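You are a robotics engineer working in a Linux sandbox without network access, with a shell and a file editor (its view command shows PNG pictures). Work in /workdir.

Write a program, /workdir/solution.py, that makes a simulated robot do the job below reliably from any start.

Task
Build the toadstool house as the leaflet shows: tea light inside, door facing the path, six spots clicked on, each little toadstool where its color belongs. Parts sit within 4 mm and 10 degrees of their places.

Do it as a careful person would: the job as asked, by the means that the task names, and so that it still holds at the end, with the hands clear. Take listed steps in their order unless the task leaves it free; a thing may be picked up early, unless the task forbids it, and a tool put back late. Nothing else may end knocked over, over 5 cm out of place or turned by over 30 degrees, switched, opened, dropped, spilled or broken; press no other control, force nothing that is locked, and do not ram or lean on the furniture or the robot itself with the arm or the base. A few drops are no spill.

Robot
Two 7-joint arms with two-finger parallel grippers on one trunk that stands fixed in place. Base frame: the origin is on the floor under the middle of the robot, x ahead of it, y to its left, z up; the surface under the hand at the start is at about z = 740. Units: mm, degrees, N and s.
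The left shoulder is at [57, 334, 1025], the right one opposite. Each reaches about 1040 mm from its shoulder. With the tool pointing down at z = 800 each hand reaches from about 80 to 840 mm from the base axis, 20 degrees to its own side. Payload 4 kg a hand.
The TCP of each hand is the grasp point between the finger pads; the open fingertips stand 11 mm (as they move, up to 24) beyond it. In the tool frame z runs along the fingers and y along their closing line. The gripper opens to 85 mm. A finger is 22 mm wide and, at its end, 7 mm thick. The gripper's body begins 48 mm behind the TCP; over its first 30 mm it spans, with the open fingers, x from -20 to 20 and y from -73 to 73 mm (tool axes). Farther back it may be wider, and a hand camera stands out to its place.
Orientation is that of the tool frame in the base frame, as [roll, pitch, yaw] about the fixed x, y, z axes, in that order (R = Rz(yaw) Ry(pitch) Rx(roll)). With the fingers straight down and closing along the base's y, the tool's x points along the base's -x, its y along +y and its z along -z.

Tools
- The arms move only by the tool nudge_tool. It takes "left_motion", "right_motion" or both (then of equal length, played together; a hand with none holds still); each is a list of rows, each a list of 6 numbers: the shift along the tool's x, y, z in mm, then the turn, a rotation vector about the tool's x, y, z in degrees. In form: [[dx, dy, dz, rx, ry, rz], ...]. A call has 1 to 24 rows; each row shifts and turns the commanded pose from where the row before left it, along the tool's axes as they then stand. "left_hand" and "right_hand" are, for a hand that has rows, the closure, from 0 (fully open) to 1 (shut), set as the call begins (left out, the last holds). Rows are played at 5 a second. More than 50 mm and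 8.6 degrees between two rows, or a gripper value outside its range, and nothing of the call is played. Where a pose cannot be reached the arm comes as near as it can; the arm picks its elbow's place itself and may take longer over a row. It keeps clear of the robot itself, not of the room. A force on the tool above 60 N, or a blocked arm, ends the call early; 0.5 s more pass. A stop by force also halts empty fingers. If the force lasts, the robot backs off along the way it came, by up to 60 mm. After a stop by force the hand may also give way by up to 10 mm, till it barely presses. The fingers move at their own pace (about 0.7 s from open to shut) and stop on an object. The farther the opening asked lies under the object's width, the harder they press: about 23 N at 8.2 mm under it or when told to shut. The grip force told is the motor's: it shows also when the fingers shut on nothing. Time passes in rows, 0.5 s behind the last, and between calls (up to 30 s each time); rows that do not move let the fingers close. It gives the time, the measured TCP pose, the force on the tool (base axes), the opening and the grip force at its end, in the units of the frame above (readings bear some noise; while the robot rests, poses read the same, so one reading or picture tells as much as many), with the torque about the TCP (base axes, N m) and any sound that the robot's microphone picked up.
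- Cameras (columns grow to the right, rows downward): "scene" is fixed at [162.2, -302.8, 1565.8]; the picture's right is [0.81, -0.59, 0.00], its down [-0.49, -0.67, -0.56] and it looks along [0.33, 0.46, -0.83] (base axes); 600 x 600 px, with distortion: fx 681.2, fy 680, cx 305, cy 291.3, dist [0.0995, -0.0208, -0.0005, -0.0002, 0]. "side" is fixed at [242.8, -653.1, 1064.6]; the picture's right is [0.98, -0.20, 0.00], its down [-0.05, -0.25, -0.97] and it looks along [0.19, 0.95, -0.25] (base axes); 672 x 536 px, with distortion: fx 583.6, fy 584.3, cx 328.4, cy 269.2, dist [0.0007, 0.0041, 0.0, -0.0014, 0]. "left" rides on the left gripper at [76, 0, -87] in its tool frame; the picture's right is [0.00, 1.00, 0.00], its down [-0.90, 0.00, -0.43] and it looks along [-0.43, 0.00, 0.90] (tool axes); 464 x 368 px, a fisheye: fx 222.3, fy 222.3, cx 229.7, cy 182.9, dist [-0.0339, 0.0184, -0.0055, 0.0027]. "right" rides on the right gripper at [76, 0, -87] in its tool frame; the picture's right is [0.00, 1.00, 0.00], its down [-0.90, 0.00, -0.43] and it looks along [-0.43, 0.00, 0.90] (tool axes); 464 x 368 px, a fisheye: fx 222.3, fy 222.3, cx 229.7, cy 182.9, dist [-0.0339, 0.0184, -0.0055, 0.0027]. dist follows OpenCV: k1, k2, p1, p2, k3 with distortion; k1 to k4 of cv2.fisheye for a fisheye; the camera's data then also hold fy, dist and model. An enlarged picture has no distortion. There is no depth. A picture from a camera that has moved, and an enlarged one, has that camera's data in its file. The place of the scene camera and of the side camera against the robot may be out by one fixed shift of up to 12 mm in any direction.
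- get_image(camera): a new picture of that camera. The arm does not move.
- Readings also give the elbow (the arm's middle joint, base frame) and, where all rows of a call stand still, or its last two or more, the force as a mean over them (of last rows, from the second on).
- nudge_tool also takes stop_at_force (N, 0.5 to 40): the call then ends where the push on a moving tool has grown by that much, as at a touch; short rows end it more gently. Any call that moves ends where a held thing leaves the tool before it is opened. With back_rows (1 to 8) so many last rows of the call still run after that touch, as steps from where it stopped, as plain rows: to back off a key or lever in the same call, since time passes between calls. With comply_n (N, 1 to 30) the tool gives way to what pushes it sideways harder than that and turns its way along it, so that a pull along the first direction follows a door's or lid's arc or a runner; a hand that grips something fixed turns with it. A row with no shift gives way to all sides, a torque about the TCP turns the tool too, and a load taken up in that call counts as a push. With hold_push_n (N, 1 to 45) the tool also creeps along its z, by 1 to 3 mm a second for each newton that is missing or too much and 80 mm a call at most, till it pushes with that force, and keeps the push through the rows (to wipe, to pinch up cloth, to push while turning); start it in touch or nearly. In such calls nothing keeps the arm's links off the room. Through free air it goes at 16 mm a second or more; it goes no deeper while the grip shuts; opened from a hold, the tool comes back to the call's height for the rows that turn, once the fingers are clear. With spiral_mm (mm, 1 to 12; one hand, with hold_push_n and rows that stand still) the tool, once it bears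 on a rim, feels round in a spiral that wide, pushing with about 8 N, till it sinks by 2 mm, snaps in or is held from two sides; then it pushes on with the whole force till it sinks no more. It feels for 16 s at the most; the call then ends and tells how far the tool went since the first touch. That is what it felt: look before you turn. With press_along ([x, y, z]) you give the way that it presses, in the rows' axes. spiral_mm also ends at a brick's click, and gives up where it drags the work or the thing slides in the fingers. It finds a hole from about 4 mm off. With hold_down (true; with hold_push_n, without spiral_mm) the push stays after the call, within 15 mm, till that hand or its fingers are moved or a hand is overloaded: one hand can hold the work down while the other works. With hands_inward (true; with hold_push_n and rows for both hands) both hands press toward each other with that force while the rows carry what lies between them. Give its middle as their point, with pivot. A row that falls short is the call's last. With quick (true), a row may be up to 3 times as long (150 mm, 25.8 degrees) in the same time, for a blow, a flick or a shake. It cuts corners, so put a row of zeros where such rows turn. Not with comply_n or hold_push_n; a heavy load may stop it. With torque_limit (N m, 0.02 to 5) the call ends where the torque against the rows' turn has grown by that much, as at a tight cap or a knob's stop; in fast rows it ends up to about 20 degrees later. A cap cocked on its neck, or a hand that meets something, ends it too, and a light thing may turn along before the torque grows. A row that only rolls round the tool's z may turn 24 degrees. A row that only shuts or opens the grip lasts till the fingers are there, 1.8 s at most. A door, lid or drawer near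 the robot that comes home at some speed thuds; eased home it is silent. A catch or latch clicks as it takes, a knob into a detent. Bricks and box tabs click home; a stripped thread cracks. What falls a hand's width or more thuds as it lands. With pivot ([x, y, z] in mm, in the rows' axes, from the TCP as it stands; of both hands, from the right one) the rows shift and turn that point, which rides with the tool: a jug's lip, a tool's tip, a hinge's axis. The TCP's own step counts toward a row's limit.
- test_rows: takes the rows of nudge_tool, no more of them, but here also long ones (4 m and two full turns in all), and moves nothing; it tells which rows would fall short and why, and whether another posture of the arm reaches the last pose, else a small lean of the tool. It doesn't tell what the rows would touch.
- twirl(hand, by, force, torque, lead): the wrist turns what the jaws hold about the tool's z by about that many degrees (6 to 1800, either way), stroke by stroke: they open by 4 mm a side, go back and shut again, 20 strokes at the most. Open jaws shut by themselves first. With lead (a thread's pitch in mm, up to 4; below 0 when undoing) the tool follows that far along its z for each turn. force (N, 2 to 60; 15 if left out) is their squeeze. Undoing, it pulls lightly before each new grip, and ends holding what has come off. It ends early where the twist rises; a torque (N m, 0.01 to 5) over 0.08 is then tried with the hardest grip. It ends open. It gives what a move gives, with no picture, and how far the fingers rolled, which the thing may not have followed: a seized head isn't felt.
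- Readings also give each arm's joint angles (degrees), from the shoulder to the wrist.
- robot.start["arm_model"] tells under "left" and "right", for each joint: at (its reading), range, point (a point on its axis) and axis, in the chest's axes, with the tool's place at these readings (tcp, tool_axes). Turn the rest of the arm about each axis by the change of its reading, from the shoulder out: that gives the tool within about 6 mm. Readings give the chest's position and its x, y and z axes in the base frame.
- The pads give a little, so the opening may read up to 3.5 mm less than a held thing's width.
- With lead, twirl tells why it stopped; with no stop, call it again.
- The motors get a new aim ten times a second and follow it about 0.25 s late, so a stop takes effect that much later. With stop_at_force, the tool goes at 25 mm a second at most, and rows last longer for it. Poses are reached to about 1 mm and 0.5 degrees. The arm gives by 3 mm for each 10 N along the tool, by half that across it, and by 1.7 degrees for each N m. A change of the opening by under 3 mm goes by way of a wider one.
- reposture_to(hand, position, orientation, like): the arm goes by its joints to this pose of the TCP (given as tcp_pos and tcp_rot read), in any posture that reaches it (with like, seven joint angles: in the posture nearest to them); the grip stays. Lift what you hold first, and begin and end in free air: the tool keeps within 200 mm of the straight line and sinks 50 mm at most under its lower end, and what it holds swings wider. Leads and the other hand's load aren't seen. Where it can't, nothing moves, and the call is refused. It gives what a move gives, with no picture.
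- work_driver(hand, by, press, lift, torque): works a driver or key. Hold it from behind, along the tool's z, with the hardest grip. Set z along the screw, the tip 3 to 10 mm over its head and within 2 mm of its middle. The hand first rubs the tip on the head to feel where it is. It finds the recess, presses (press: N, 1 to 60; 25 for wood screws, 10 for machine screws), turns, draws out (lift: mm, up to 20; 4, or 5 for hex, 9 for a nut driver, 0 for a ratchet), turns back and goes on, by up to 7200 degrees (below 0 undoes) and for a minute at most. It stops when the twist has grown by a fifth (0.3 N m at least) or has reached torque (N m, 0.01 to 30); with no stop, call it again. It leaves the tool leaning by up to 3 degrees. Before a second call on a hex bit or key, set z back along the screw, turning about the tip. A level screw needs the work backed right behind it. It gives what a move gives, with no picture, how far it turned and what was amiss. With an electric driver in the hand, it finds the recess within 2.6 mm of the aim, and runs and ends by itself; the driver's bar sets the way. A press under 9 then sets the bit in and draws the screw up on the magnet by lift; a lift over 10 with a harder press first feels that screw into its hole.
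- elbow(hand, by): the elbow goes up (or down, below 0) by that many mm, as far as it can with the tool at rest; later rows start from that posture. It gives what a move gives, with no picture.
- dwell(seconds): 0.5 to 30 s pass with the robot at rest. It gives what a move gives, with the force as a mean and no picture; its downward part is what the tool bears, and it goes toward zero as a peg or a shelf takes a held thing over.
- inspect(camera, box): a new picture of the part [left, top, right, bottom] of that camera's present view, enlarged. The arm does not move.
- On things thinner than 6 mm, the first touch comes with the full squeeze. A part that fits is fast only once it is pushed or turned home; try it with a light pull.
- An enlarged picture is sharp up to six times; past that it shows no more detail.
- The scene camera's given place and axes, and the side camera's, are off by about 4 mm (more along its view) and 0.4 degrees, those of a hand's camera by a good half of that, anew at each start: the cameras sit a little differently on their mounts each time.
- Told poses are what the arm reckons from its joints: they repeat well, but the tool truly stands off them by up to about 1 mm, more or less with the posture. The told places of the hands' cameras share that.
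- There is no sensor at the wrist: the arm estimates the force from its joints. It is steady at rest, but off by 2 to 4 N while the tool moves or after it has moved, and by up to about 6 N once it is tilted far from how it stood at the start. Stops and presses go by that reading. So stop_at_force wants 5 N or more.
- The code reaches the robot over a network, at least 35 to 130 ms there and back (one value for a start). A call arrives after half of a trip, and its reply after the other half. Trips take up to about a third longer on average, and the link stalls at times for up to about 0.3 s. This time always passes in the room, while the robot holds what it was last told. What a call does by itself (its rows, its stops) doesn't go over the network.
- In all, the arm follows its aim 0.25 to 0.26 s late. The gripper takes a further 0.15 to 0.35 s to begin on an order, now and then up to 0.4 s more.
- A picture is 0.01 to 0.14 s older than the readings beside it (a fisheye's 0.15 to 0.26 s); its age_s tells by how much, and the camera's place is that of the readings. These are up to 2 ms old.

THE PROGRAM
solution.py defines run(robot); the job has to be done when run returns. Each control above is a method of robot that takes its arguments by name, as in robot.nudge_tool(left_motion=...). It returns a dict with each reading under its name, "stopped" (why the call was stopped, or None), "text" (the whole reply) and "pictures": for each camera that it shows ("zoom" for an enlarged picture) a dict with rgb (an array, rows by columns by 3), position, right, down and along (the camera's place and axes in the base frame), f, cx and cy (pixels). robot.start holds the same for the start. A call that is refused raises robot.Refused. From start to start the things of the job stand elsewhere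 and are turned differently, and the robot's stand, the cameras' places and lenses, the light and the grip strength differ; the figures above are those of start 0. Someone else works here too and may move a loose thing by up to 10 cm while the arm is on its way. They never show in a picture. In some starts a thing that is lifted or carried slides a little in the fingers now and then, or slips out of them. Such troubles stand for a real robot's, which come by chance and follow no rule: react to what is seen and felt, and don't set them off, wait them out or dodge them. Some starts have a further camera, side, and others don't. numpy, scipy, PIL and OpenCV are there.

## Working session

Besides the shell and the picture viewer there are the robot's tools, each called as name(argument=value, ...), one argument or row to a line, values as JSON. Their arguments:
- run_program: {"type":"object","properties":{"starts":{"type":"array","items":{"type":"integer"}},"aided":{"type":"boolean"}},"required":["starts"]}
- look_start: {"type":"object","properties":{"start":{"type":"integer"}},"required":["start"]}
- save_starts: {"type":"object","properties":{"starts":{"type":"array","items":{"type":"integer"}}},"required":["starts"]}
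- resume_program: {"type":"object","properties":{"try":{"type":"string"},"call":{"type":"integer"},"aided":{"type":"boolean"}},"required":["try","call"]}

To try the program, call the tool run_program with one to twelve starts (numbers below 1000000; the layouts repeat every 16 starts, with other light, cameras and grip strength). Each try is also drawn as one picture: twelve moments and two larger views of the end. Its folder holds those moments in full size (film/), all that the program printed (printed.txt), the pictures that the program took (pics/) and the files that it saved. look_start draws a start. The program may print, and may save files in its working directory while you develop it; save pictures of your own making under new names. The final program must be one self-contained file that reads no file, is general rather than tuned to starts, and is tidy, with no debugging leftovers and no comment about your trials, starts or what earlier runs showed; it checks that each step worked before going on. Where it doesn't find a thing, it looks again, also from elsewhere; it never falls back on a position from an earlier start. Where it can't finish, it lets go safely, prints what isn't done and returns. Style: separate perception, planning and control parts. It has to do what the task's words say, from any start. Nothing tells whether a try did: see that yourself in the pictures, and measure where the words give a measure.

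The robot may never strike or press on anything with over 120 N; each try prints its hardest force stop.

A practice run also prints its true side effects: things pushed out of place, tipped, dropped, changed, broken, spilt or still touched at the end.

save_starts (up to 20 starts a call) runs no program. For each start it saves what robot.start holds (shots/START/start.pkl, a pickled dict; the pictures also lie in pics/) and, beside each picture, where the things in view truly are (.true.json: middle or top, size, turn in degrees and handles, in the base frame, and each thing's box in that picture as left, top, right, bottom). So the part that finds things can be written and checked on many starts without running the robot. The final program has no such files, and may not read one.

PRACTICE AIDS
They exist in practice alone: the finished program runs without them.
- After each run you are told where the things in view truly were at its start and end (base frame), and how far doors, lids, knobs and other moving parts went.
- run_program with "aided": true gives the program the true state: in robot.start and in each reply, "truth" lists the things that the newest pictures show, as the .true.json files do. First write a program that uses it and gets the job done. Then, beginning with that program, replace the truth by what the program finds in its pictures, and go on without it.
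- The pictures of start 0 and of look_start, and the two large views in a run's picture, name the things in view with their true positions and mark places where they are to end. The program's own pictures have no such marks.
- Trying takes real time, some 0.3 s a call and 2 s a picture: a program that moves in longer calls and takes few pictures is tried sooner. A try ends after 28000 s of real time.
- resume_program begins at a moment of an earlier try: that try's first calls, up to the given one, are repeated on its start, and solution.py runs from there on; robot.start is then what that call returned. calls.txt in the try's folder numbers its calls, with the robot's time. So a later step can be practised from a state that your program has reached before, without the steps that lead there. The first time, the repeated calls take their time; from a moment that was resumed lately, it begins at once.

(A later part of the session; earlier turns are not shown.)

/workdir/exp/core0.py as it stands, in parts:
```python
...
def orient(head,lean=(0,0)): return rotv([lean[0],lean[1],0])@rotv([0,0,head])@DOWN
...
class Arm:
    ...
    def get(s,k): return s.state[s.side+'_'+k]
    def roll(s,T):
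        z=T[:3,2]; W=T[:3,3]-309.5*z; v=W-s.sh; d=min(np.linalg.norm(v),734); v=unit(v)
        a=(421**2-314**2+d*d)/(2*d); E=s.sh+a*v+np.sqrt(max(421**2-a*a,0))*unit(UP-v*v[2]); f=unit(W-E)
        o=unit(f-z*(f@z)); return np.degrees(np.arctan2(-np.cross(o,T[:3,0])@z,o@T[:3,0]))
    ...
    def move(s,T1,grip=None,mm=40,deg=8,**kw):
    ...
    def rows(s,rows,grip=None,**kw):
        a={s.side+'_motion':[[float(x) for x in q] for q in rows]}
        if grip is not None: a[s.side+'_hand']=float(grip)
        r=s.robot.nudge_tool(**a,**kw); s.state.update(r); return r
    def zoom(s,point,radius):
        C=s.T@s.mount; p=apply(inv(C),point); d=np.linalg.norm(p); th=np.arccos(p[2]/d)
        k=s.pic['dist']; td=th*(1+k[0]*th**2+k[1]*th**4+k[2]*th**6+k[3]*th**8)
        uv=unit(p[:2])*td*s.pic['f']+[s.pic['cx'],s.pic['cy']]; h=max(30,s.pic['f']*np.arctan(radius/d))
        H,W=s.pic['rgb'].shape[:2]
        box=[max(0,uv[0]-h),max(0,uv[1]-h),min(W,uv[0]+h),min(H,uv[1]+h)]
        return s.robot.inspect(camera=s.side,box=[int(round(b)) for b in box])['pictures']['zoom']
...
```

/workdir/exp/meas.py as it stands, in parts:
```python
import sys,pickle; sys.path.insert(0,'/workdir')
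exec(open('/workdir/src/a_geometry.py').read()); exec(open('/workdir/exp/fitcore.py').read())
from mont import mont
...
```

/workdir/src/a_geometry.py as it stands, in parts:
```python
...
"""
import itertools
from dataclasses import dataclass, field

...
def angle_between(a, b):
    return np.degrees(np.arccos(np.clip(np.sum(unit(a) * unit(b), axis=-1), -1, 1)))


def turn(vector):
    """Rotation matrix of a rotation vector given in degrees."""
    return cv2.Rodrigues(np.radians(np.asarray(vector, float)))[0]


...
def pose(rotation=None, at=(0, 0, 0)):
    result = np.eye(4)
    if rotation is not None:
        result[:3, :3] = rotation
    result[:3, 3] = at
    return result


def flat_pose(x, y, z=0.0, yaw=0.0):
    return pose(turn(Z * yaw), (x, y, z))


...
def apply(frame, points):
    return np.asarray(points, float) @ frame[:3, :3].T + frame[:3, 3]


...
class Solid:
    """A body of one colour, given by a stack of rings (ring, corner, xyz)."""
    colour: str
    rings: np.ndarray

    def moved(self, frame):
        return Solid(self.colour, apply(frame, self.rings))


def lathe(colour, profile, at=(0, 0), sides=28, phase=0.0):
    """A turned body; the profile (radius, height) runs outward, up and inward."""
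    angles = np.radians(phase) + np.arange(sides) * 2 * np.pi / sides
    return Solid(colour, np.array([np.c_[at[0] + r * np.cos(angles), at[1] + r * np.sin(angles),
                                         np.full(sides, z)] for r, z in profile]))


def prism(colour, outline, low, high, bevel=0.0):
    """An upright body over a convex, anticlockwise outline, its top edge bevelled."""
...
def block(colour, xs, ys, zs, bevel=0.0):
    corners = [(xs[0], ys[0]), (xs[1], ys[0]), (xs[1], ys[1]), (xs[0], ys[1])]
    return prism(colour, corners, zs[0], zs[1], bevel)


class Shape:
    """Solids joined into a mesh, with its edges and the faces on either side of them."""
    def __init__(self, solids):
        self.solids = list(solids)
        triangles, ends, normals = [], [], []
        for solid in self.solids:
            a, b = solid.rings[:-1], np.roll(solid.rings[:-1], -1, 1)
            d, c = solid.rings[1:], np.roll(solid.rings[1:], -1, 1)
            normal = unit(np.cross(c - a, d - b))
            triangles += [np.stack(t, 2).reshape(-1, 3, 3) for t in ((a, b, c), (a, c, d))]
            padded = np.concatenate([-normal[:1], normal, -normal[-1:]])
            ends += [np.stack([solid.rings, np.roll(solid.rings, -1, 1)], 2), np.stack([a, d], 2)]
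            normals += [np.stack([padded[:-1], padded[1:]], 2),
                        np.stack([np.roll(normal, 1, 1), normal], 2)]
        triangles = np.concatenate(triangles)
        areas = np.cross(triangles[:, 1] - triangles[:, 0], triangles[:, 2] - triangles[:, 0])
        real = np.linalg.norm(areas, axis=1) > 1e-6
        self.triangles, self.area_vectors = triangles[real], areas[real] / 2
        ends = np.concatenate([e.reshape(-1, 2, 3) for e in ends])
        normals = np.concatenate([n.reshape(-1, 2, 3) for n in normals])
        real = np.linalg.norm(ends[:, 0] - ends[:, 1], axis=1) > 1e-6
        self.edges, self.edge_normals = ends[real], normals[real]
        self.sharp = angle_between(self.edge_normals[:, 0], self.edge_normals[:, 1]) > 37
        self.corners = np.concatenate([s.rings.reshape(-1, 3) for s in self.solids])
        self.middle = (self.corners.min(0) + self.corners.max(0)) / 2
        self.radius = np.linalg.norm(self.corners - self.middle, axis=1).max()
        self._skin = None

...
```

View /tmp/a.png

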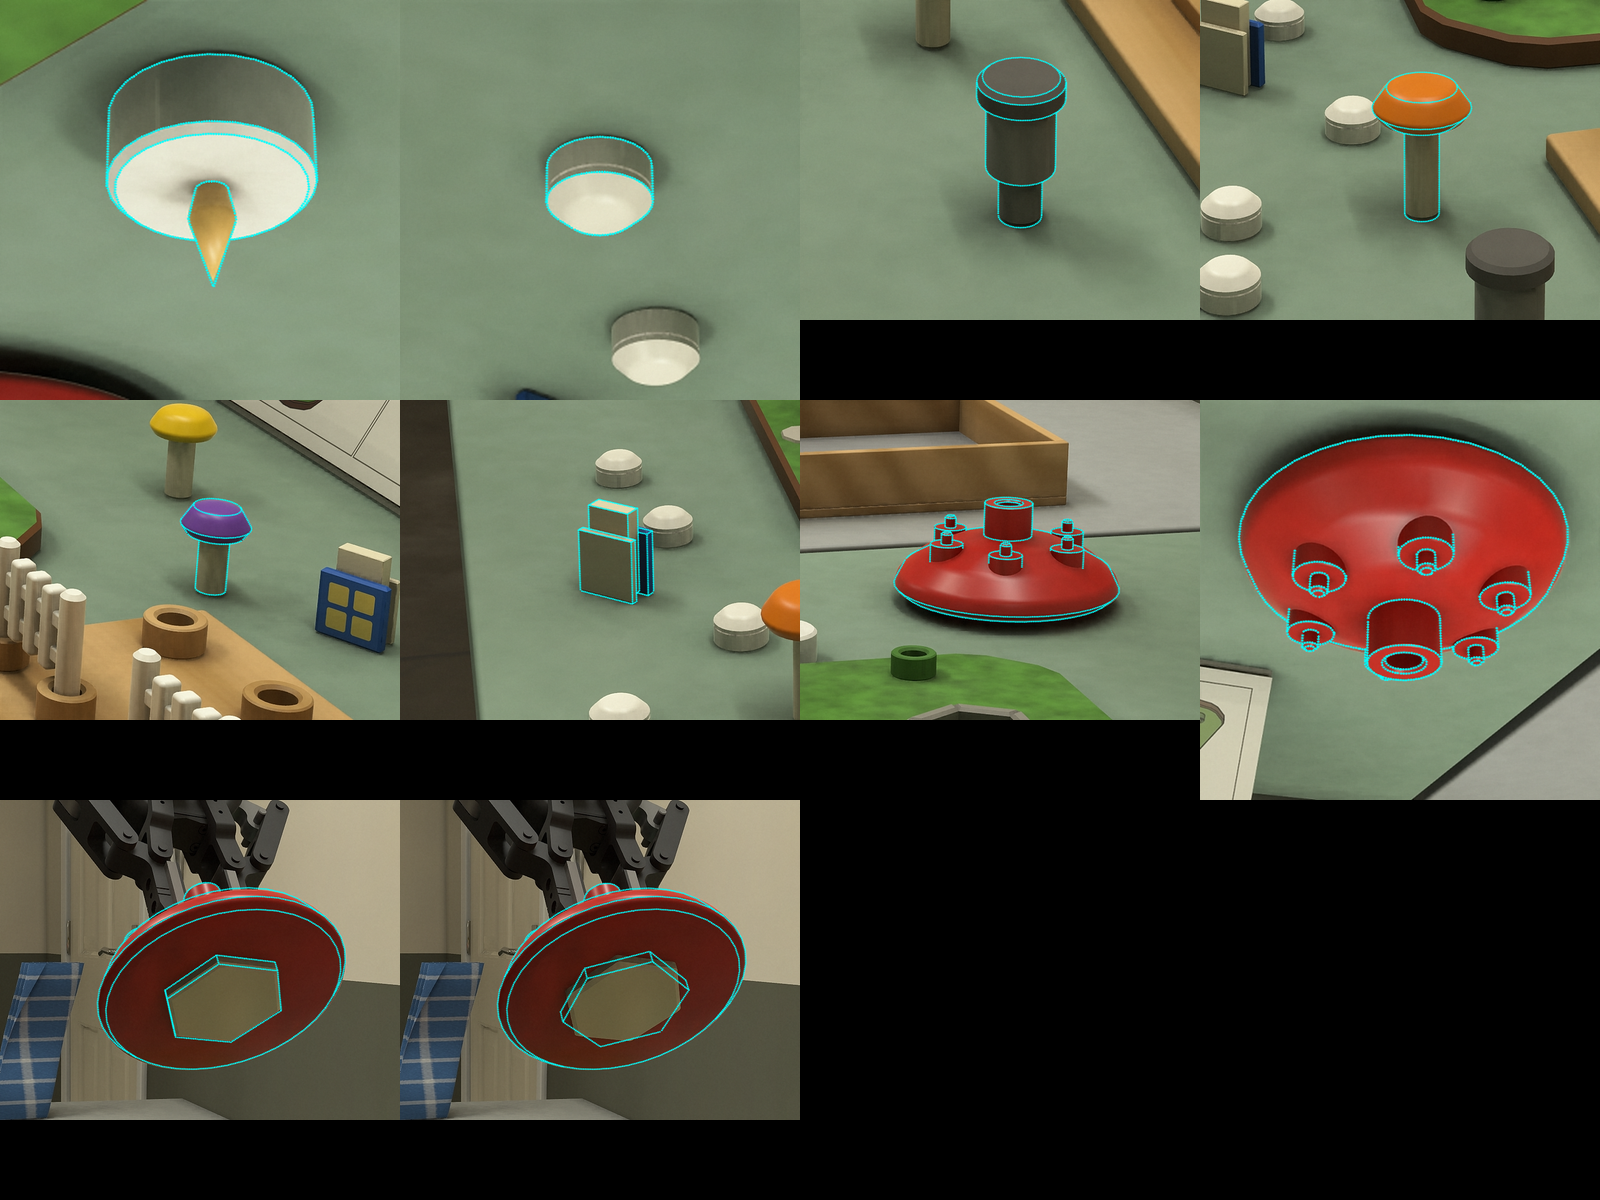

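```bash
cd /workdir
python3 - <<'EOF'
s=open('src/a_geometry.py').read()
s=s.replace('''    colour: str
    rings: np.ndarray

    def moved(self, frame):
        return Solid(self.colour, apply(frame, self.rings))
''','''    colour: str
    rings: np.ndarray
    smooth: bool = False        # rounded: only its outline shows, no creases

    def moved(self, frame):
        return Solid(self.colour, apply(frame, self.rings), self.smooth)
''')
s=s.replace("def lathe(colour, profile, at=(0, 0), sides=28, phase=0.0):","def lathe(colour, profile, at=(0, 0), sides=28, smooth=False):")
s=s.replace("np.radians(phase) + np.arange","np.arange")
s=s.replace("for r, z in profile]))","for r, z in profile]), smooth)")
s=s.replace("triangles, ends, normals = [], [], []","triangles, ends, normals, smooth = [], [], [], []")
s=s.replace('''                        np.stack([np.roll(normal, 1, 1), normal], 2)]
''','''                        np.stack([np.roll(normal, 1, 1), normal], 2)]
            smooth += [solid.smooth] * ((solid.rings.size + a.size) // 3)
''')
s=s.replace('''        self.sharp = angle_between(self.edge_normals[:, 0], self.edge_normals[:, 1]) > 37
''','''        bend = angle_between(self.edge_normals[:, 0], self.edge_normals[:, 1])
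        self.sharp = (bend > 37) & ~np.array(smooth)[real]
''')
i=s.index("        self._skin = None")
s=s[:i]+'''
    @functools.cached_property
    def skin(self):
        """Points that cover the surface, about 1.2 mm apart."""
        points = [self.corners]
        for a, b, c in self.triangles:
            steps = int(max(np.linalg.norm(b - a), np.linalg.norm(c - a), np.linalg.norm(c - b)) / 1.2) + 1
            u, v = np.triu_indices(steps + 1)
            points.append(a + np.outer(u, b - a) / steps + np.outer(steps - v, c - a) / steps)
        points = np.vstack(points)
        cells = np.round(points / [0.9, 0.9, 0.6]).astype(np.int64) @ [1, 10 ** 4, 10 ** 8]
        return points[np.unique(cells, return_index=True)[1]]

    def lowest(self, frame):
        return apply(frame, self.corners)[:, 2].min()
'''
s=s.replace("import itertools\n","import functools\nimport itertools\n")
open('src/a_geometry.py','w').write(s)
EOF
cat > src/b_kit.py <<'EOF'


# =============================================================================
# The kit and the hand as solid models
# =============================================================================
# A part's frame has its origin under its middle and z up, as it stands in the house.
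# Fronts (the path, the door, the window panes) face -y.

LAWN = 12.5                     # height of the base's top
RACK_TOP = 10.0
HOUSE_AT = (0.0, 30.0)
TOADSTOOL_AT = {"orange": (-92.0, 30.0), "yellow": (92.0, 42.0), "purple": (88.0, -14.0)}
FENCE_AT = [(-50.0, -70.0), (50.0, -70.0)]
STUD_AT = [(37 * np.cos(a), 37 * np.sin(a)) for a in np.radians(np.arange(6) * 60)]
HEX = 1 / np.cos(np.pi / 6)     # corner radius of a hexagon per distance of its sides


def socket(colour, at, outer, inner, low, high):
    return lathe(colour, [(outer, low), (outer, high - 0.8), (outer - 0.8, high), (inner + 1.4, high),
                          (inner, high - 1.4), (inner, low), (0, low)], at, 24)


def base_solids():
    def outline(inset):
        corner = np.array([(120 - inset, 60 - 0.2 * inset), (114.3 - 0.85 * inset, 73.9 - 0.55 * inset),
                           (93.9 - 0.55 * inset, 94.3 - 0.85 * inset), (80 - 0.2 * inset, 100 - inset)])
        half = np.vstack([corner, corner[::-1] * [-1, 1]])
        return np.vstack([half, -half])

    kerb = [(26.8, LAWN), (26.8, 18), (25.3, 19.5), (21.2, 19.5), (19.7, 18), (19.7, LAWN)]
    solids = [prism("brown", outline(0), 0, 10), prism("grass", outline(2), 10, LAWN),
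              lathe("stone", [(r * HEX, z) for r, z in kerb], HOUSE_AT, 6)]
    solids += [lathe("stone", [(9.3, LAWN + 0.8), (0, LAWN + 0.8)], at, 12)
               for at in ((0.5, -18), (-3, -40), (3, -63), (-1, -85))]
    solids += [socket("grass", at, 10.6, 6.0, LAWN, 22.5) for at in TOADSTOOL_AT.values()]
    solids += [socket("grass", (x + dx, y), 9.2, 4.5, LAWN, 22.5) for x, y in FENCE_AT for dx in (-22, 22)]
    return solids


def rack_solids():
    solids = [block("wood", (-84.5, 84.5), (-100.5, 100.5), (0, RACK_TOP))]
    solids += [socket("wood", (x, 8), 9.5, 5, RACK_TOP, 20) for x in (-66, -22, 22, 66)]
    solids += [socket("wood", (x, 72), 11, 6.5, RACK_TOP, 20) for x in (-61.5, 0, 61.5)]
    solids += [socket("wood", (64, -71), 12, 7.2, RACK_TOP, 20)]
    return solids + [block("wood", (-83, 44), (y - 2, y + 2), (RACK_TOP, 17)) for y in (-71.4, -52.4)]


def tea_light_solids():
    return [lathe("white", [(0, 0), (19, 0), (19, 14.5), (17.5, 16), (0, 16)]),
            lathe("flame", [(3, 16), (4.3, 22), (0, 36)], sides=16, smooth=True)]


def wall_solids():
    outer, inner, slot = 32.5, 27.5, 9.0
    far, near = outer * HEX / 2, inner * HEX / 2
    solids = []
    for side, sill in ((0, 8.8), (60, 27.8), (-60, 27.8), (120, None), (180, None), (-120, None)):
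        if sill is None:
            pieces = [prism("beige", [(-far, -outer), (far, -outer), (near, -inner), (-near, -inner)], 0, 62, 1)]
        else:
            pieces = [prism("beige", [(-far, -outer), (-slot, -outer), (-slot, -inner), (-near, -inner)], 0, 62, 1),
                      prism("beige", [(slot, -outer), (far, -outer), (near, -inner), (slot, -inner)], 0, 62, 1),
                      block("beige", (-slot, slot), (-outer, -inner), (0, sill))]
        solids += [piece.moved(flat_pose(0, 0, 0, side)) for piece in pieces]
    return solids


def panel_solids(colour, height):
    return [block(colour, (-12.4, 12.4), (-6, -2.6), (0, height - 9.2)),
            block("beige", (-8.45, 8.45), (-2.6, 3.5), (0.4, height)),
            block("beige", (-11.4, 11.4), (3.5, 6), (0, height - 9.2))]


def roof_solids():
    dome = [(0, 6), (57, 6), (61, 10), (55.8, 20.6), (31.8, 34.5), (13, 38), (0, 38)]
    solids = [lathe("beige", [(0, 0), (26.7 * HEX, 0), (26.7 * HEX, 6)], sides=6),
              lathe("red", dome, sides=40, smooth=True),
              lathe("red", [(13, 38), (13, 56), (7.8, 56), (6.6, 54.8), (6.6, 41), (0, 41)])]
    for at in STUD_AT:
        solids += [lathe("red", [(8.8, 25), (8.8, 36.6), (0, 36.6)], at, 20),
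                   lathe("red", [(2.9, 36.6), (2.9, 42), (1.9, 43), (0, 43)], at, 12)]
    return solids


def spot_solids():
    return [lathe("white", [(0, 6), (3.2, 6), (3.2, 1.2), (4.4, 0), (9.5, 0), (9.5, 7.4), (6.1, 10.7), (0, 12)])]


def chimney_solids():
    return [lathe("slate", [(0, 0), (5.95, 0), (5.95, 15)]),
            lathe("slate", [(0, 15), (9.5, 15), (9.5, 36)]),
            lathe("slate", [(0, 36), (12, 36), (12, 40.5), (10.5, 42), (0, 42)])]


def toadstool_solids(colour, radius, height):
    cap = [(0, height - 13.4), (0.8 * radius, height - 13.4), (radius, height - 9.8),
           (0.69 * radius, height - 2.8), (0, height)]
    return [lathe("beige", [(0, 0), (5.5, 0), (5.5, height - 13.4)], sides=20), lathe(colour, cap, smooth=True)]


def fence_solids():
    solids = [lathe("white", [(0, 0), (4, 0), (4, 42.5), (2.5, 44), (0, 44)], (x, 0), 16) for x in (-22, 22)]
    solids += [block("white", (x - 2.6, x + 2.6), (-3.1, 3.1), (13.5, 40.4)) for x in (-10.4, 0, 10.4)]
    return solids + [block("white", (-19, 19), (-2, 2), (z - 2, z + 2)) for z in (19.6, 31.6)]


@dataclass
class Grip:
    """Where the pads take a part, in the part's frame."""
    centre: tuple
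    across: np.ndarray          # the closing line
    width: float
    depth: float                # how far the fingertips best reach past the centre
    tilts: tuple = (-180, 180)  # turn of the hand about the closing line, 0 from above
    cost: float = 0.0


@dataclass(eq=False)
class Kind:
    name: str
    shape: Shape
    marks: tuple = ()           # colours that give it away
    symmetry: int = 1           # how often it repeats about z; ROUND for a turned part
    rests: tuple = ((0, 0, 0),)  # turns in which it lies still, from upright to upside down
    grips: tuple = ()
    entry: float = 0.0          # how far it slides into its place
    rights_itself: float = 0.0  # lean from which it drops back upright
    count: int = 1


ROUND = 24
FLAT_RESTS = ((0, 0, 0), (90, 0, 0), (-90, 0, 0), (0, 90, 0), (0, -90, 0))


def lying(*leans):
    return tuple((lean, 0, 0) for lean in (0, *leans))


def panel_kind(name, colour, height, entry, count):
    top = height - 9.2
    grips = (Grip((0, 0, top - 6), Y, 12, 7),
             Grip((0, -4.3, top - 6), X, 24.8, 5, (-10, 100), 8),
             Grip((0, 4.7, top - 6), X, 22.8, 3.5, (-100, -25), 8))
    return Kind(name, Shape(panel_solids(colour, height)), (colour, "beige"), 1, FLAT_RESTS, grips, entry,
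                count=count)


def toadstool_kind(colour, radius, height):
    return Kind(colour + " toadstool", Shape(toadstool_solids(colour, radius, height)), (colour,), ROUND,
                lying(74, 122, 165), (Grip((0, 0, height - 9.8), X, 2 * radius, 8),), 10)


BASE = Kind("garden base", Shape(base_solids()), ("grass",))
RACK = Kind("rack", Shape(rack_solids()), ("wood",))
TEA_LIGHT = Kind("tea light", Shape(tea_light_solids()), ("white",), ROUND, lying(90, 134),
                 (Grip((0, 0, 12), X, 38, 3.2),), 7, 35)
WALL = Kind("wall", Shape(wall_solids()), ("beige",), 1, ((0, 0, 0),),
            tuple(Grip(tuple(turn(Z * a) @ [0, 30, 54]), turn(Z * a) @ Y, 5, 10, (-20, 20)) for a in (0, 60, -60)), 7)
DOOR = panel_kind("door", "brown", 52, 53.2, 1)
WINDOW = panel_kind("window", "blue", 33, 34.2, 2)
ROOF = Kind("roof", Shape(roof_solids()), ("red",), 6, ((0, 0, 0),), (Grip((0, 0, 50), Y, 26, 7, (-20, 20)),), 6)
SPOT = Kind("spot", Shape(spot_solids()), ("white",), ROUND, lying(90, 168),
            (Grip((0, 0, 4.5), X, 19, 3),), 6.4, 40, 6)
CHIMNEY = Kind("chimney", Shape(chimney_solids()), ("slate",), ROUND, lying(83, 180),
               (Grip((0, 0, 38.3), X, 24, 8),), 15)
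TOADSTOOLS = {colour: toadstool_kind(colour, radius, height)
              for colour, radius, height in (("purple", 12.7, 36), ("yellow", 13.7, 40), ("orange", 15.6, 46))}
FENCE = Kind("fence", Shape(fence_solids()), ("white",), 2, ((0, 0, 0), (90, 0, 0)),
             (Grip((0, 0, 33), Y, 6.3, 8, (-20, 20)), Grip((0, 0, 34), X, 52, 7, cost=15)), 10, count=2)
PARTS = (ROOF, WALL, TEA_LIGHT, FENCE, DOOR, *TOADSTOOLS.values(), WINDOW, CHIMNEY, SPOT)


@dataclass(eq=False)
class Step:
    """One part of the leaflet: its kind, what it goes onto and its pose on that."""
    kind: Kind
    onto: Kind
    seat: np.ndarray
    clicks: bool = False


def leaflet_steps():
    def slot(side, sill):
        return flat_pose(0, 0, 0, side) @ flat_pose(0, -30.45, sill)

    return [Step(TEA_LIGHT, BASE, flat_pose(*HOUSE_AT, LAWN)),
            Step(WALL, BASE, flat_pose(*HOUSE_AT, LAWN)),
            Step(WINDOW, WALL, slot(60, 27.6)), Step(WINDOW, WALL, slot(-60, 27.6)), Step(DOOR, WALL, slot(0, 8.6)),
            Step(ROOF, WALL, flat_pose(0, 0, 56)),
            *[Step(SPOT, ROOF, flat_pose(*at, 36.6), clicks=True) for at in STUD_AT],
            Step(CHIMNEY, ROOF, flat_pose(0, 0, 41)),
            *[Step(kind, BASE, flat_pose(*TOADSTOOL_AT[colour], LAWN)) for colour, kind in TOADSTOOLS.items()],
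            *[Step(FENCE, BASE, flat_pose(*at, LAWN)) for at in FENCE_AT]]


FULL_OPENING = 85.0
PAD_HALF = 11.0


def fingertip(opening):
    """How far the fingertips stand beyond the TCP; they swing on an arc."""
    return np.sqrt(57.5 ** 2 - (opening / 2 - 5.7) ** 2) - 33


def hand_boxes(opening, widest):
    """The hand as boxes (x, y and z ranges) while the fingers move between two openings."""
    tip, near, far = fingertip(opening), opening / 2, widest / 2
    finger = [((-11, 11), (near, far + 7), (tip - 37.5, tip)),
              ((-8.5, 8.5), (near + 7, far + 14), (tip - 37.5, tip - 6)),
              ((-15, 15), (near + 1, far + 33), (tip - 55, tip - 37.5))]
    span = min(75, far + 49)
    return (finger + [(x, (-y[1], -y[0]), z) for x, y, z in finger]
            + [((-21, 21), (-span, span), (tip - 70, tip - 55)), ((-22, 22), (-75, 75), (-100, tip - 70)),
               ((-40, 40), (-42, 42), (-140, -76)), ((-48, 48), (-48, 48), (-340, -140)),
               ((62, 104), (-18, 18), (-125, -84)), ((-60, -36), (-18, 18), (-130, -86)),
               ((38, 88), (-48, 48), (-178, -148))])


@functools.lru_cache(64)
def hand_shape(opening):
    return Shape(block("black", *box) for box in hand_boxes(opening, opening)[:8])


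@functools.lru_cache(64)
def pad_shape(opening):
    """The two finger pads as the hand's camera sees them."""
    tip, arc = fingertip(opening) + 0.25, np.radians([0, 30, 60, 90])
    corner = np.c_[5.9 + 5 * np.cos(arc), tip - 5 + 5 * np.sin(arc)]
    outline = np.vstack([[[10.9, tip - 37.5]], corner, corner[::-1] * [-1, 1], [[-10.9, tip - 37.5]]])
    face = opening / 2 - 0.45
    layers = [prism("black", outline, face + a, face + b).moved(pose(turn(X * 90))) for a, b in ((0, 1.5), (1.5, 6.55))]
    return Shape(layers + [layer.moved(flat_pose(0, 0, 0, 180)) for layer in layers])
EOF
cat > exp/survey.py <<'EOF'
import pickle
def run(robot):
    st=dict(robot.start); L=Arm(robot,'left',st); R=Arm(robot,'right',st); data=[]
    def shot(A,name,p,rad):
        z=A.zoom(p,rad); data.append(dict(name=name,side=A.side,pic=z,T=A.T,width=A.get('width'),q=A.get('joint angles'),mount=A.mount,target=p))
    def view(A,p,grip=None):
        for lean in (0,10,20,30):
            az=np.arctan2(p[1]-A.sh[1],p[0]-A.sh[0]); Rm=orient(0,np.array([np.sin(az),-np.cos(az)])*lean)
            ang=12; d=np.array([-np.sin(np.radians(ang)),0,np.cos(np.radians(ang))])*315
            T=pose(Rm,np.array(p)-Rm@(A.mount[:3,3]+d))
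            if np.linalg.norm(T[:3,3]-309.5*T[:3,2]-A.sh)<715: break
        r=A.move(T,grip)
        if r['stopped'] or 'out of reach' in r['text']: print(A.side,p,lean,r['stopped'],'REACH')
    for A,ys in ((R,(-270,-120,30)),(L,(180,330,480))):
        for k,y in enumerate(ys if A is R else ys[::-1]):
            for j,x in enumerate((370,560,750)[::1 if k%2==0 else -1]):
                view(A,[x,y,745]); shot(A,'survey',[x,y,745],135)
                if k==0 and j==0:
                    for w in (0.3,0.7,0):
                        A.rows([[0]*6]*4,w); shot(A,'pads',apply(A.T,[0,0,5]),52 if w<0.2 else 42 if w<.5 else 28)
        A.move(pose(orient(0),[330,A.sh[1]*1.6,1050]))
    pickle.dump(data,open('collect.pkl','wb'))
EOF
cat exp/core0.py exp/survey.py > solution.py
```

```text
(no output)
```

run_program(
  starts=[0,1,5,6,9,10,11,15],
)

```text
start 0: the program ran to its end; ended at 57 s after 50 calls; force stops 0; side effects: none; picture: runs/006_start0/film.png
truly, at the start (base frame, mm): garden base middle [480.0, 150.0, 751.0], turned -90.0 degrees; battery tea light middle [461.0, 310.0, 758.0], turned -100.0 degrees; house wall middle [354.0, 361.0, 771.0], turned -166.0 degrees; door panel middle [441.0, -52.0, 776.0], turned -86.0 degrees; window panel middle [651.0, -41.0, 757.0], turned -60.0 degrees; window panel middle [303.0, 41.0, 757.0], turned 139.0 degrees; toadstool roof middle [606.0, 385.0, 768.0], turned 9.0 degrees; chimney middle [358.0, -165.0, 761.0], turned 1.0 degrees; little toadstool middle [353.0, -66.0, 763.0], turned 25.0 degrees; little toadstool middle [656.0, 100.0, 760.0], turned 149.0 degrees; little toadstool middle [621.0, 7.0, 758.0], turned 101.0 degrees; picket fence middle [513.0, -73.0, 772.0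], turned -86.0 degrees; picket fence middle [519.0, -161.0, 772.0], turned -86.0 degrees; roof spot middle [293.0, -63.0, 746.0], turned 32.0 degrees; roof spot middle [316.0, 147.0, 746.0], turned -88.0 degrees; roof spot middle [287.0, -106.0, 746.0], turned -59.0 degrees
truly, at the end (base frame, mm): garden base middle [480.0, 150.0, 751.0], turned -90.0 degrees; battery tea light middle [461.0, 310.0, 758.0], turned -100.0 degrees; house wall middle [354.0, 361.0, 771.0], turned -166.0 degrees; door panel middle [441.0, -52.0, 776.0], turned -86.0 degrees; window panel middle [651.0, -41.0, 757.0], turned -60.0 degrees; window panel middle [303.0, 41.0, 757.0], turned 139.0 degrees; toadstool roof middle [606.0, 385.0, 768.0], turned 9.0 degrees; chimney middle [358.0, -165.0, 761.0], turned 1.0 degrees; little toadstool middle [353.0, -66.0, 763.0], turned 25.0 degrees; little toadstool middle [656.0, 100.0, 760.0], turned 149.0 degrees; little toadstool middle [621.0, 7.0, 758.0], turned 101.0 degrees; picket fence middle [513.0, -73.0, 772.0], turned -86.0 degrees; picket fence middle [519.0, -161.0, 772.0], turned -86.0 degrees; roof spot middle [293.0, -63.0, 746.0], turned 32.0 degrees; roof spot middle [316.0, 147.0, 746.0], turned -88.0 degrees; roof spot middle [287.0, -106.0, 746.0], turned -59.0 degrees

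start 1: the program ran to its end; ended at 62 s after 50 calls; force stops 0; side effects: none; picture: runs/006_start1/film.png
truly, at the start (base frame, mm): garden base middle [544.0, 206.0, 751.0], turned -10.0 degrees; battery tea light middle [528.0, 492.0, 758.0], turned -178.0 degrees; house wall middle [501.0, 404.0, 771.0], turned 160.0 degrees; door panel middle [563.0, 27.0, 776.0], turned -90.0 degrees; window panel middle [433.0, -121.0, 757.0], turned 57.0 degrees; window panel middle [529.0, -36.0, 767.0], turned 77.0 degrees; toadstool roof middle [657.0, 473.0, 768.0], turned 27.0 degrees; chimney middle [435.0, 37.0, 761.0], turned -48.0 degrees; little toadstool middle [815.0, -92.0, 763.0], turned -119.0 degrees; little toadstool middle [675.0, -58.0, 770.0], turned -143.0 degrees; little toadstool middle [734.0, 79.0, 758.0], turned 180.0 degrees; picket fence middle [634.0, 2.0, 772.0], turned -90.0 degrees; picket fence middle [634.0, -86.0, 772.0], turned -90.0 degrees; roof spot middle [579.0, -156.0, 746.0], turned 3.0 degrees; roof spot middle [466.0, -23.0, 746.0], turned 128.0 degrees; roof spot middle [483.0, -164.0, 746.0], turned 88.0 degrees
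truly, at the end (base frame, mm): garden base middle [544.0, 206.0, 751.0], turned -10.0 degrees; battery tea light middle [528.0, 492.0, 758.0], turned -178.0 degrees; house wall middle [501.0, 404.0, 771.0], turned 160.0 degrees; door panel middle [563.0, 27.0, 776.0], turned -90.0 degrees; window panel middle [433.0, -121.0, 757.0], turned 57.0 degrees; window panel middle [529.0, -36.0, 767.0], turned 77.0 degrees; toadstool roof middle [657.0, 473.0, 768.0], turned 27.0 degrees; chimney middle [435.0, 37.0, 761.0], turned -48.0 degrees; little toadstool middle [815.0, -92.0, 763.0], turned -119.0 degrees; little toadstool middle [675.0, -58.0, 770.0], turned -143.0 degrees; little toadstool middle [734.0, 79.0, 758.0], turned 180.0 degrees; picket fence middle [634.0, 2.0, 772.0], turned -90.0 degrees; picket fence middle [634.0, -86.0, 772.0], turned -90.0 degrees; roof spot middle [579.0, -156.0, 746.0], turned 3.0 degrees; roof spot middle [466.0, -23.0, 746.0], turned 128.0 degrees; roof spot middle [483.0, -164.0, 746.0], turned 88.0 degrees

start 5: the program ran to its end; ended at 60 s after 50 calls; force stops 0; side effects: none; picture: runs/006_start5/film.png
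truly, at the start (base frame, mm): garden base middle [589.0, 109.0, 751.0], turned 81.0 degrees; battery tea light middle [372.0, 74.0, 758.0], turned 147.0 degrees; house wall middle [331.0, 284.0, 771.0], turned -117.0 degrees; door panel middle [465.0, -71.0, 776.0], turned -90.0 degrees; window panel middle [393.0, -166.0, 752.0], turned 87.0 degrees; window panel middle [290.0, -40.0, 757.0], turned -38.0 degrees; toadstool roof middle [553.0, 342.0, 768.0], turned -65.0 degrees; chimney middle [380.0, -282.0, 761.0], turned 159.0 degrees; little toadstool middle [582.0, -96.0, 773.0], turned 0.0 degrees; little toadstool middle [412.0, 179.0, 760.0], turned 42.0 degrees; little toadstool middle [426.0, -21.0, 758.0], turned -8.0 degrees; picket fence middle [535.0, -96.0, 772.0], turned -90.0 degrees; picket fence middle [535.0, -184.0, 772.0], turned -90.0 degrees; roof spot middle [341.0, -121.0, 746.0], turned -94.0 degrees; roof spot middle [647.0, -269.0, 746.0], turned 25.0 degrees; roof spot middle [396.0, -272.0, 746.0], turned -77.0 degrees
truly, at the end (base frame, mm): garden base middle [589.0, 109.0, 751.0], turned 81.0 degrees; battery tea light middle [372.0, 74.0, 758.0], turned 147.0 degrees; house wall middle [331.0, 284.0, 771.0], turned -117.0 degrees; door panel middle [465.0, -71.0, 776.0], turned -90.0 degrees; window panel middle [393.0, -166.0, 752.0], turned 87.0 degrees; window panel middle [290.0, -40.0, 757.0], turned -38.0 degrees; toadstool roof middle [553.0, 342.0, 768.0], turned -65.0 degrees; chimney middle [380.0, -282.0, 761.0], turned 159.0 degrees; little toadstool middle [582.0, -96.0, 773.0], turned 0.0 degrees; little toadstool middle [412.0, 179.0, 760.0], turned 42.0 degrees; little toadstool middle [426.0, -21.0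, 758.0], turned -8.0 degrees; picket fence middle [535.0, -96.0, 772.0], turned -90.0 degrees; picket fence middle [535.0, -184.0, 772.0], turned -90.0 degrees; roof spot middle [341.0, -121.0, 746.0], turned -94.0 degrees; roof spot middle [647.0, -269.0, 746.0], turned 25.0 degrees; roof spot middle [396.0, -272.0, 746.0], turned -77.0 degrees

start 6: the program ran to its end; ended at 63 s after 50 calls; force stops 0; side effects: none; picture: runs/006_start6/film.png
truly, at the start (base frame, mm): garden base middle [659.0, 193.0, 751.0], turned -94.0 degrees; battery tea light middle [593.0, 516.0, 758.0], turned -18.0 degrees; house wall middle [506.0, 437.0, 771.0], turned -113.0 degrees; door panel middle [615.0, 29.0, 776.0], turned -90.0 degrees; window panel middle [437.0, -104.0, 746.0], turned -179.0 degrees; window panel middle [535.0, -128.0, 757.0], turned -24.0 degrees; toadstool roof middle [743.0, 426.0, 768.0], turned 128.0 degrees; chimney middle [481.0, 2.0, 761.0], turned -176.0 degrees; little toadstool middle [628.0, -148.0, 763.0], turned 27.0 degrees; little toadstool middle [837.0, 169.0, 760.0], turned -55.0 degrees; little toadstool middle [472.0, 73.0, 758.0], turned -70.0 degrees; picket fence middle [685.0, 4.0, 772.0], turned -90.0 degrees; picket fence middle [685.0, -84.0, 772.0], turned -90.0 degrees; roof spot middle [539.0, -85.0, 746.0], turned -147.0 degrees; roof spot middle [443.0, -61.0, 746.0], turned 15.0 degrees; roof spot middle [494.0, -162.0, 746.0], turned 68.0 degrees
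truly, at the end (base frame, mm): garden base middle [659.0, 193.0, 751.0], turned -94.0 degrees; battery tea light middle [593.0, 516.0, 758.0], turned -18.0 degrees; house wall middle [506.0, 437.0, 771.0], turned -113.0 degrees; door panel middle [615.0, 29.0, 776.0], turned -90.0 degrees; window panel middle [437.0, -104.0, 746.0], turned -179.0 degrees; window panel middle [535.0, -128.0, 757.0], turned -24.0 degrees; toadstool roof middle [743.0, 426.0, 768.0], turned 128.0 degrees; chimney middle [481.0, 2.0, 761.0], turned -176.0 degrees; little toadstool middle [628.0, -148.0, 763.0], turned 27.0 degrees; little toadstool middle [837.0, 169.0, 760.0], turned -55.0 degrees; little toadstool middle [472.0, 73.0, 758.0], turned -70.0 degrees; picket fence middle [685.0, 4.0, 772.0], turned -90.0 degrees; picket fence middle [685.0, -84.0, 772.0], turned -90.0 degrees; roof spot middle [539.0, -85.0, 746.0], turned -147.0 degrees; roof spot middle [443.0, -61.0, 746.0], turned 15.0 degrees; roof spot middle [494.0, -162.0, 746.0], turned 68.0 degrees

start 9: the program ran to its end; ended at 57 s after 50 calls; force stops 0; side effects: none; picture: runs/006_start9/film.png
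truly, at the start (base frame, mm): garden base middle [683.0, 213.0, 751.0], turned -97.0 degrees; battery tea light middle [430.0, 470.0, 758.0], turned -168.0 degrees; house wall middle [469.0, 363.0, 771.0], turned 173.0 degrees; door panel middle [565.0, 29.0, 776.0], turned -90.0 degrees; window panel middle [451.0, -143.0, 757.0], turned -44.0 degrees; window panel middle [622.0, 77.0, 746.0], turned 179.0 degrees; toadstool roof middle [634.0, 446.0, 768.0], turned 50.0 degrees; chimney middle [466.0, 57.0, 761.0], turned -155.0 degrees; little toadstool middle [818.0, -106.0, 763.0], turned -45.0 degrees; little toadstool middle [423.0, 187.0, 760.0], turned 122.0 degrees; little toadstool middle [758.0, -5.0, 758.0], turned 84.0 degrees; picket fence middle [635.0, 4.0, 772.0], turned -90.0 degrees; picket fence middle [635.0, -84.0, 772.0], turned -90.0 degrees; roof spot middle [479.0, -60.0, 746.0], turned 161.0 degrees; roof spot middle [595.0, -169.0, 746.0], turned 146.0 degrees; roof spot middle [411.0, 16.0, 746.0], turned 0.0 degrees
truly, at the end (base frame, mm): garden base middle [683.0, 213.0, 751.0], turned -97.0 degrees; battery tea light middle [430.0, 470.0, 758.0], turned -168.0 degrees; house wall middle [469.0, 363.0, 771.0], turned 173.0 degrees; door panel middle [565.0, 29.0, 776.0], turned -90.0 degrees; window panel middle [451.0, -143.0, 757.0], turned -44.0 degrees; window panel middle [622.0, 77.0, 746.0], turned 179.0 degrees; toadstool roof middle [634.0, 446.0, 768.0], turned 50.0 degrees; chimney middle [466.0, 57.0, 761.0], turned -155.0 degrees; little toadstool middle [818.0, -106.0, 763.0], turned -45.0 degrees; little toadstool middle [423.0, 187.0, 760.0], turned 122.0 degrees; little toadstool middle [758.0, -5.0, 758.0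], turned 84.0 degrees; picket fence middle [635.0, 4.0, 772.0], turned -90.0 degrees; picket fence middle [635.0, -84.0, 772.0], turned -90.0 degrees; roof spot middle [479.0, -60.0, 746.0], turned 161.0 degrees; roof spot middle [595.0, -169.0, 746.0], turned 146.0 degrees; roof spot middle [411.0, 16.0, 746.0], turned 0.0 degrees

start 10: the program ran to its end; ended at 60 s after 50 calls; force stops 0; side effects: none; picture: runs/006_start10/film.png
truly, at the start (base frame, mm): garden base middle [496.0, 104.0, 751.0], turned -90.0 degrees; battery tea light middle [426.0, 334.0, 758.0], turned 123.0 degrees; house wall middle [523.0, 322.0, 771.0], turned -8.0 degrees; door panel middle [479.0, -74.0, 776.0], turned -81.0 degrees; window panel middle [646.0, 91.0, 757.0], turned 166.0 degrees; window panel middle [690.0, -218.0, 746.0], turned 98.0 degrees; toadstool roof middle [679.0, 335.0, 768.0], turned -132.0 degrees; chimney middle [733.0, 15.0, 761.0], turned 52.0 degrees; little toadstool middle [399.0, -166.0, 763.0], turned -170.0 degrees; little toadstool middle [656.0, -75.0, 758.0], turned -16.0 degrees; little toadstool middle [342.0, 5.0, 758.0], turned -152.0 degrees; picket fence middle [553.0, -88.0, 772.0], turned -81.0 degrees; picket fence middle [567.0, -175.0, 772.0], turned -81.0 degrees; roof spot middle [526.0, -265.0, 746.0], turned -67.0 degrees; roof spot middle [344.0, 184.0, 746.0], turned -179.0 degrees; roof spot middle [386.0, -115.0, 746.0], turned -149.0 degrees
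truly, at the end (base frame, mm): garden base middle [496.0, 104.0, 751.0], turned -90.0 degrees; battery tea light middle [426.0, 334.0, 758.0], turned 123.0 degrees; house wall middle [523.0, 322.0, 771.0], turned -8.0 degrees; door panel middle [479.0, -74.0, 776.0], turned -81.0 degrees; window panel middle [646.0, 91.0, 757.0], turned 166.0 degrees; window panel middle [690.0, -218.0, 746.0], turned 98.0 degrees; toadstool roof middle [679.0, 335.0, 768.0], turned -132.0 degrees; chimney middle [733.0, 15.0, 761.0], turned 52.0 degrees; little toadstool middle [399.0, -166.0, 763.0], turned -170.0 degrees; little toadstool middle [656.0, -75.0, 758.0], turned -16.0 degrees; little toadstool middle [342.0, 5.0, 758.0], turned -152.0 degrees; picket fence middle [553.0, -88.0, 772.0], turned -81.0 degrees; picket fence middle [567.0, -175.0, 772.0], turned -81.0 degrees; roof spot middle [526.0, -265.0, 746.0], turned -67.0 degrees; roof spot middle [344.0, 184.0, 746.0], turned -179.0 degrees; roof spot middle [386.0, -115.0, 746.0], turned -149.0 degrees

start 11: the program ran to its end; ended at 57 s after 50 calls; force stops 0; side effects: none; picture: runs/006_start11/film.png
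truly, at the start (base frame, mm): garden base middle [596.0, 183.0, 751.0], turned -89.0 degrees; battery tea light middle [497.0, 386.0, 758.0], turned 48.0 degrees; house wall middle [399.0, 346.0, 771.0], turned 167.0 degrees; door panel middle [565.0, 29.0, 776.0], turned -90.0 degrees; window panel middle [379.0, 140.0, 757.0], turned -121.0 degrees; window panel middle [468.0, -92.0, 757.0], turned 78.0 degrees; toadstool roof middle [667.0, 438.0, 768.0], turned 54.0 degrees; chimney middle [716.0, 17.0, 771.0], turned -4.0 degrees; little toadstool middle [447.0, -12.0, 763.0], turned -108.0 degrees; little toadstool middle [599.0, -39.0, 770.0], turned 100.0 degrees; little toadstool middle [408.0, 46.0, 758.0], turned 98.0 degrees; picket fence middle [635.0, 4.0, 772.0], turned -90.0 degrees; picket fence middle [635.0, -84.0, 772.0], turned -90.0 degrees; roof spot middle [437.0, 259.0, 746.0], turned -62.0 degrees; roof spot middle [487.0, -147.0, 746.0], turned -105.0 degrees; roof spot middle [676.0, -160.0, 746.0], turned 85.0 degrees
truly, at the end (base frame, mm): garden base middle [596.0, 183.0, 751.0], turned -89.0 degrees; battery tea light middle [497.0, 386.0, 758.0], turned 48.0 degrees; house wall middle [399.0, 346.0, 771.0], turned 167.0 degrees; door panel middle [565.0, 29.0, 776.0], turned -90.0 degrees; window panel middle [379.0, 140.0, 757.0], turned -121.0 degrees; window panel middle [468.0, -92.0, 757.0], turned 78.0 degrees; toadstool roof middle [667.0, 438.0, 768.0], turned 54.0 degrees; chimney middle [716.0, 17.0, 771.0], turned -4.0 degrees; little toadstool middle [447.0, -12.0, 763.0], turned -108.0 degrees; little toadstool middle [599.0, -39.0, 770.0], turned 100.0 degrees; little toadstool middle [408.0, 46.0, 758.0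], turned 98.0 degrees; picket fence middle [635.0, 4.0, 772.0], turned -90.0 degrees; picket fence middle [635.0, -84.0, 772.0], turned -90.0 degrees; roof spot middle [437.0, 259.0, 746.0], turned -62.0 degrees; roof spot middle [487.0, -147.0, 746.0], turned -105.0 degrees; roof spot middle [676.0, -160.0, 746.0], turned 85.0 degrees

start 15: the program ran to its end; ended at 60 s after 50 calls; force stops 0; side effects: none; picture: runs/006_start15/film.png
truly, at the start (base frame, mm): garden base middle [640.0, 159.0, 751.0], turned -177.0 degrees; battery tea light middle [425.0, 247.0, 758.0], turned 79.0 degrees; house wall middle [436.0, 326.0, 771.0], turned 0.0 degrees; door panel middle [590.0, 2.0, 776.0], turned -89.0 degrees; window panel middle [783.0, 13.0, 757.0], turned 2.0 degrees; window panel middle [470.0, -156.0, 757.0], turned 10.0 degrees; toadstool roof middle [660.0, 371.0, 768.0], turned -22.0 degrees; chimney middle [703.0, -108.0, 771.0], turned -68.0 degrees; little toadstool middle [669.0, -201.0, 763.0], turned -97.0 degrees; little toadstool middle [379.0, 27.0, 760.0], turned -154.0 degrees; little toadstool middle [703.0, 9.0, 768.0], turned 22.0 degrees; picket fence middle [661.0, -21.0, 772.0], turned -89.0 degrees; picket fence middle [663.0, -109.0, 772.0], turned -89.0 degrees; roof spot middle [465.0, 155.0, 746.0], turned 134.0 degrees; roof spot middle [395.0, -188.0, 746.0], turned -12.0 degrees; roof spot middle [661.0, -251.0, 746.0], turned 120.0 degrees
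truly, at the end (base frame, mm): garden base middle [640.0, 159.0, 751.0], turned -177.0 degrees; battery tea light middle [425.0, 247.0, 758.0], turned 79.0 degrees; house wall middle [436.0, 326.0, 771.0], turned 0.0 degrees; door panel middle [590.0, 2.0, 776.0], turned -89.0 degrees; window panel middle [783.0, 13.0, 757.0], turned 2.0 degrees; window panel middle [470.0, -156.0, 757.0], turned 10.0 degrees; toadstool roof middle [660.0, 371.0, 768.0], turned -22.0 degrees; chimney middle [703.0, -108.0, 771.0], turned -68.0 degrees; little toadstool middle [669.0, -201.0, 763.0], turned -97.0 degrees; little toadstool middle [379.0, 27.0, 760.0], turned -154.0 degrees; little toadstool middle [703.0, 9.0, 768.0], turned 22.0 degrees; picket fence middle [661.0, -21.0, 772.0], turned -89.0 degrees; picket fence middle [663.0, -109.0, 772.0], turned -89.0 degrees; roof spot middle [465.0, 155.0, 746.0], turned 134.0 degrees; roof spot middle [395.0, -188.0, 746.0], turned -12.0 degrees; roof spot middle [661.0, -251.0, 746.0], turned 120.0 degrees
```

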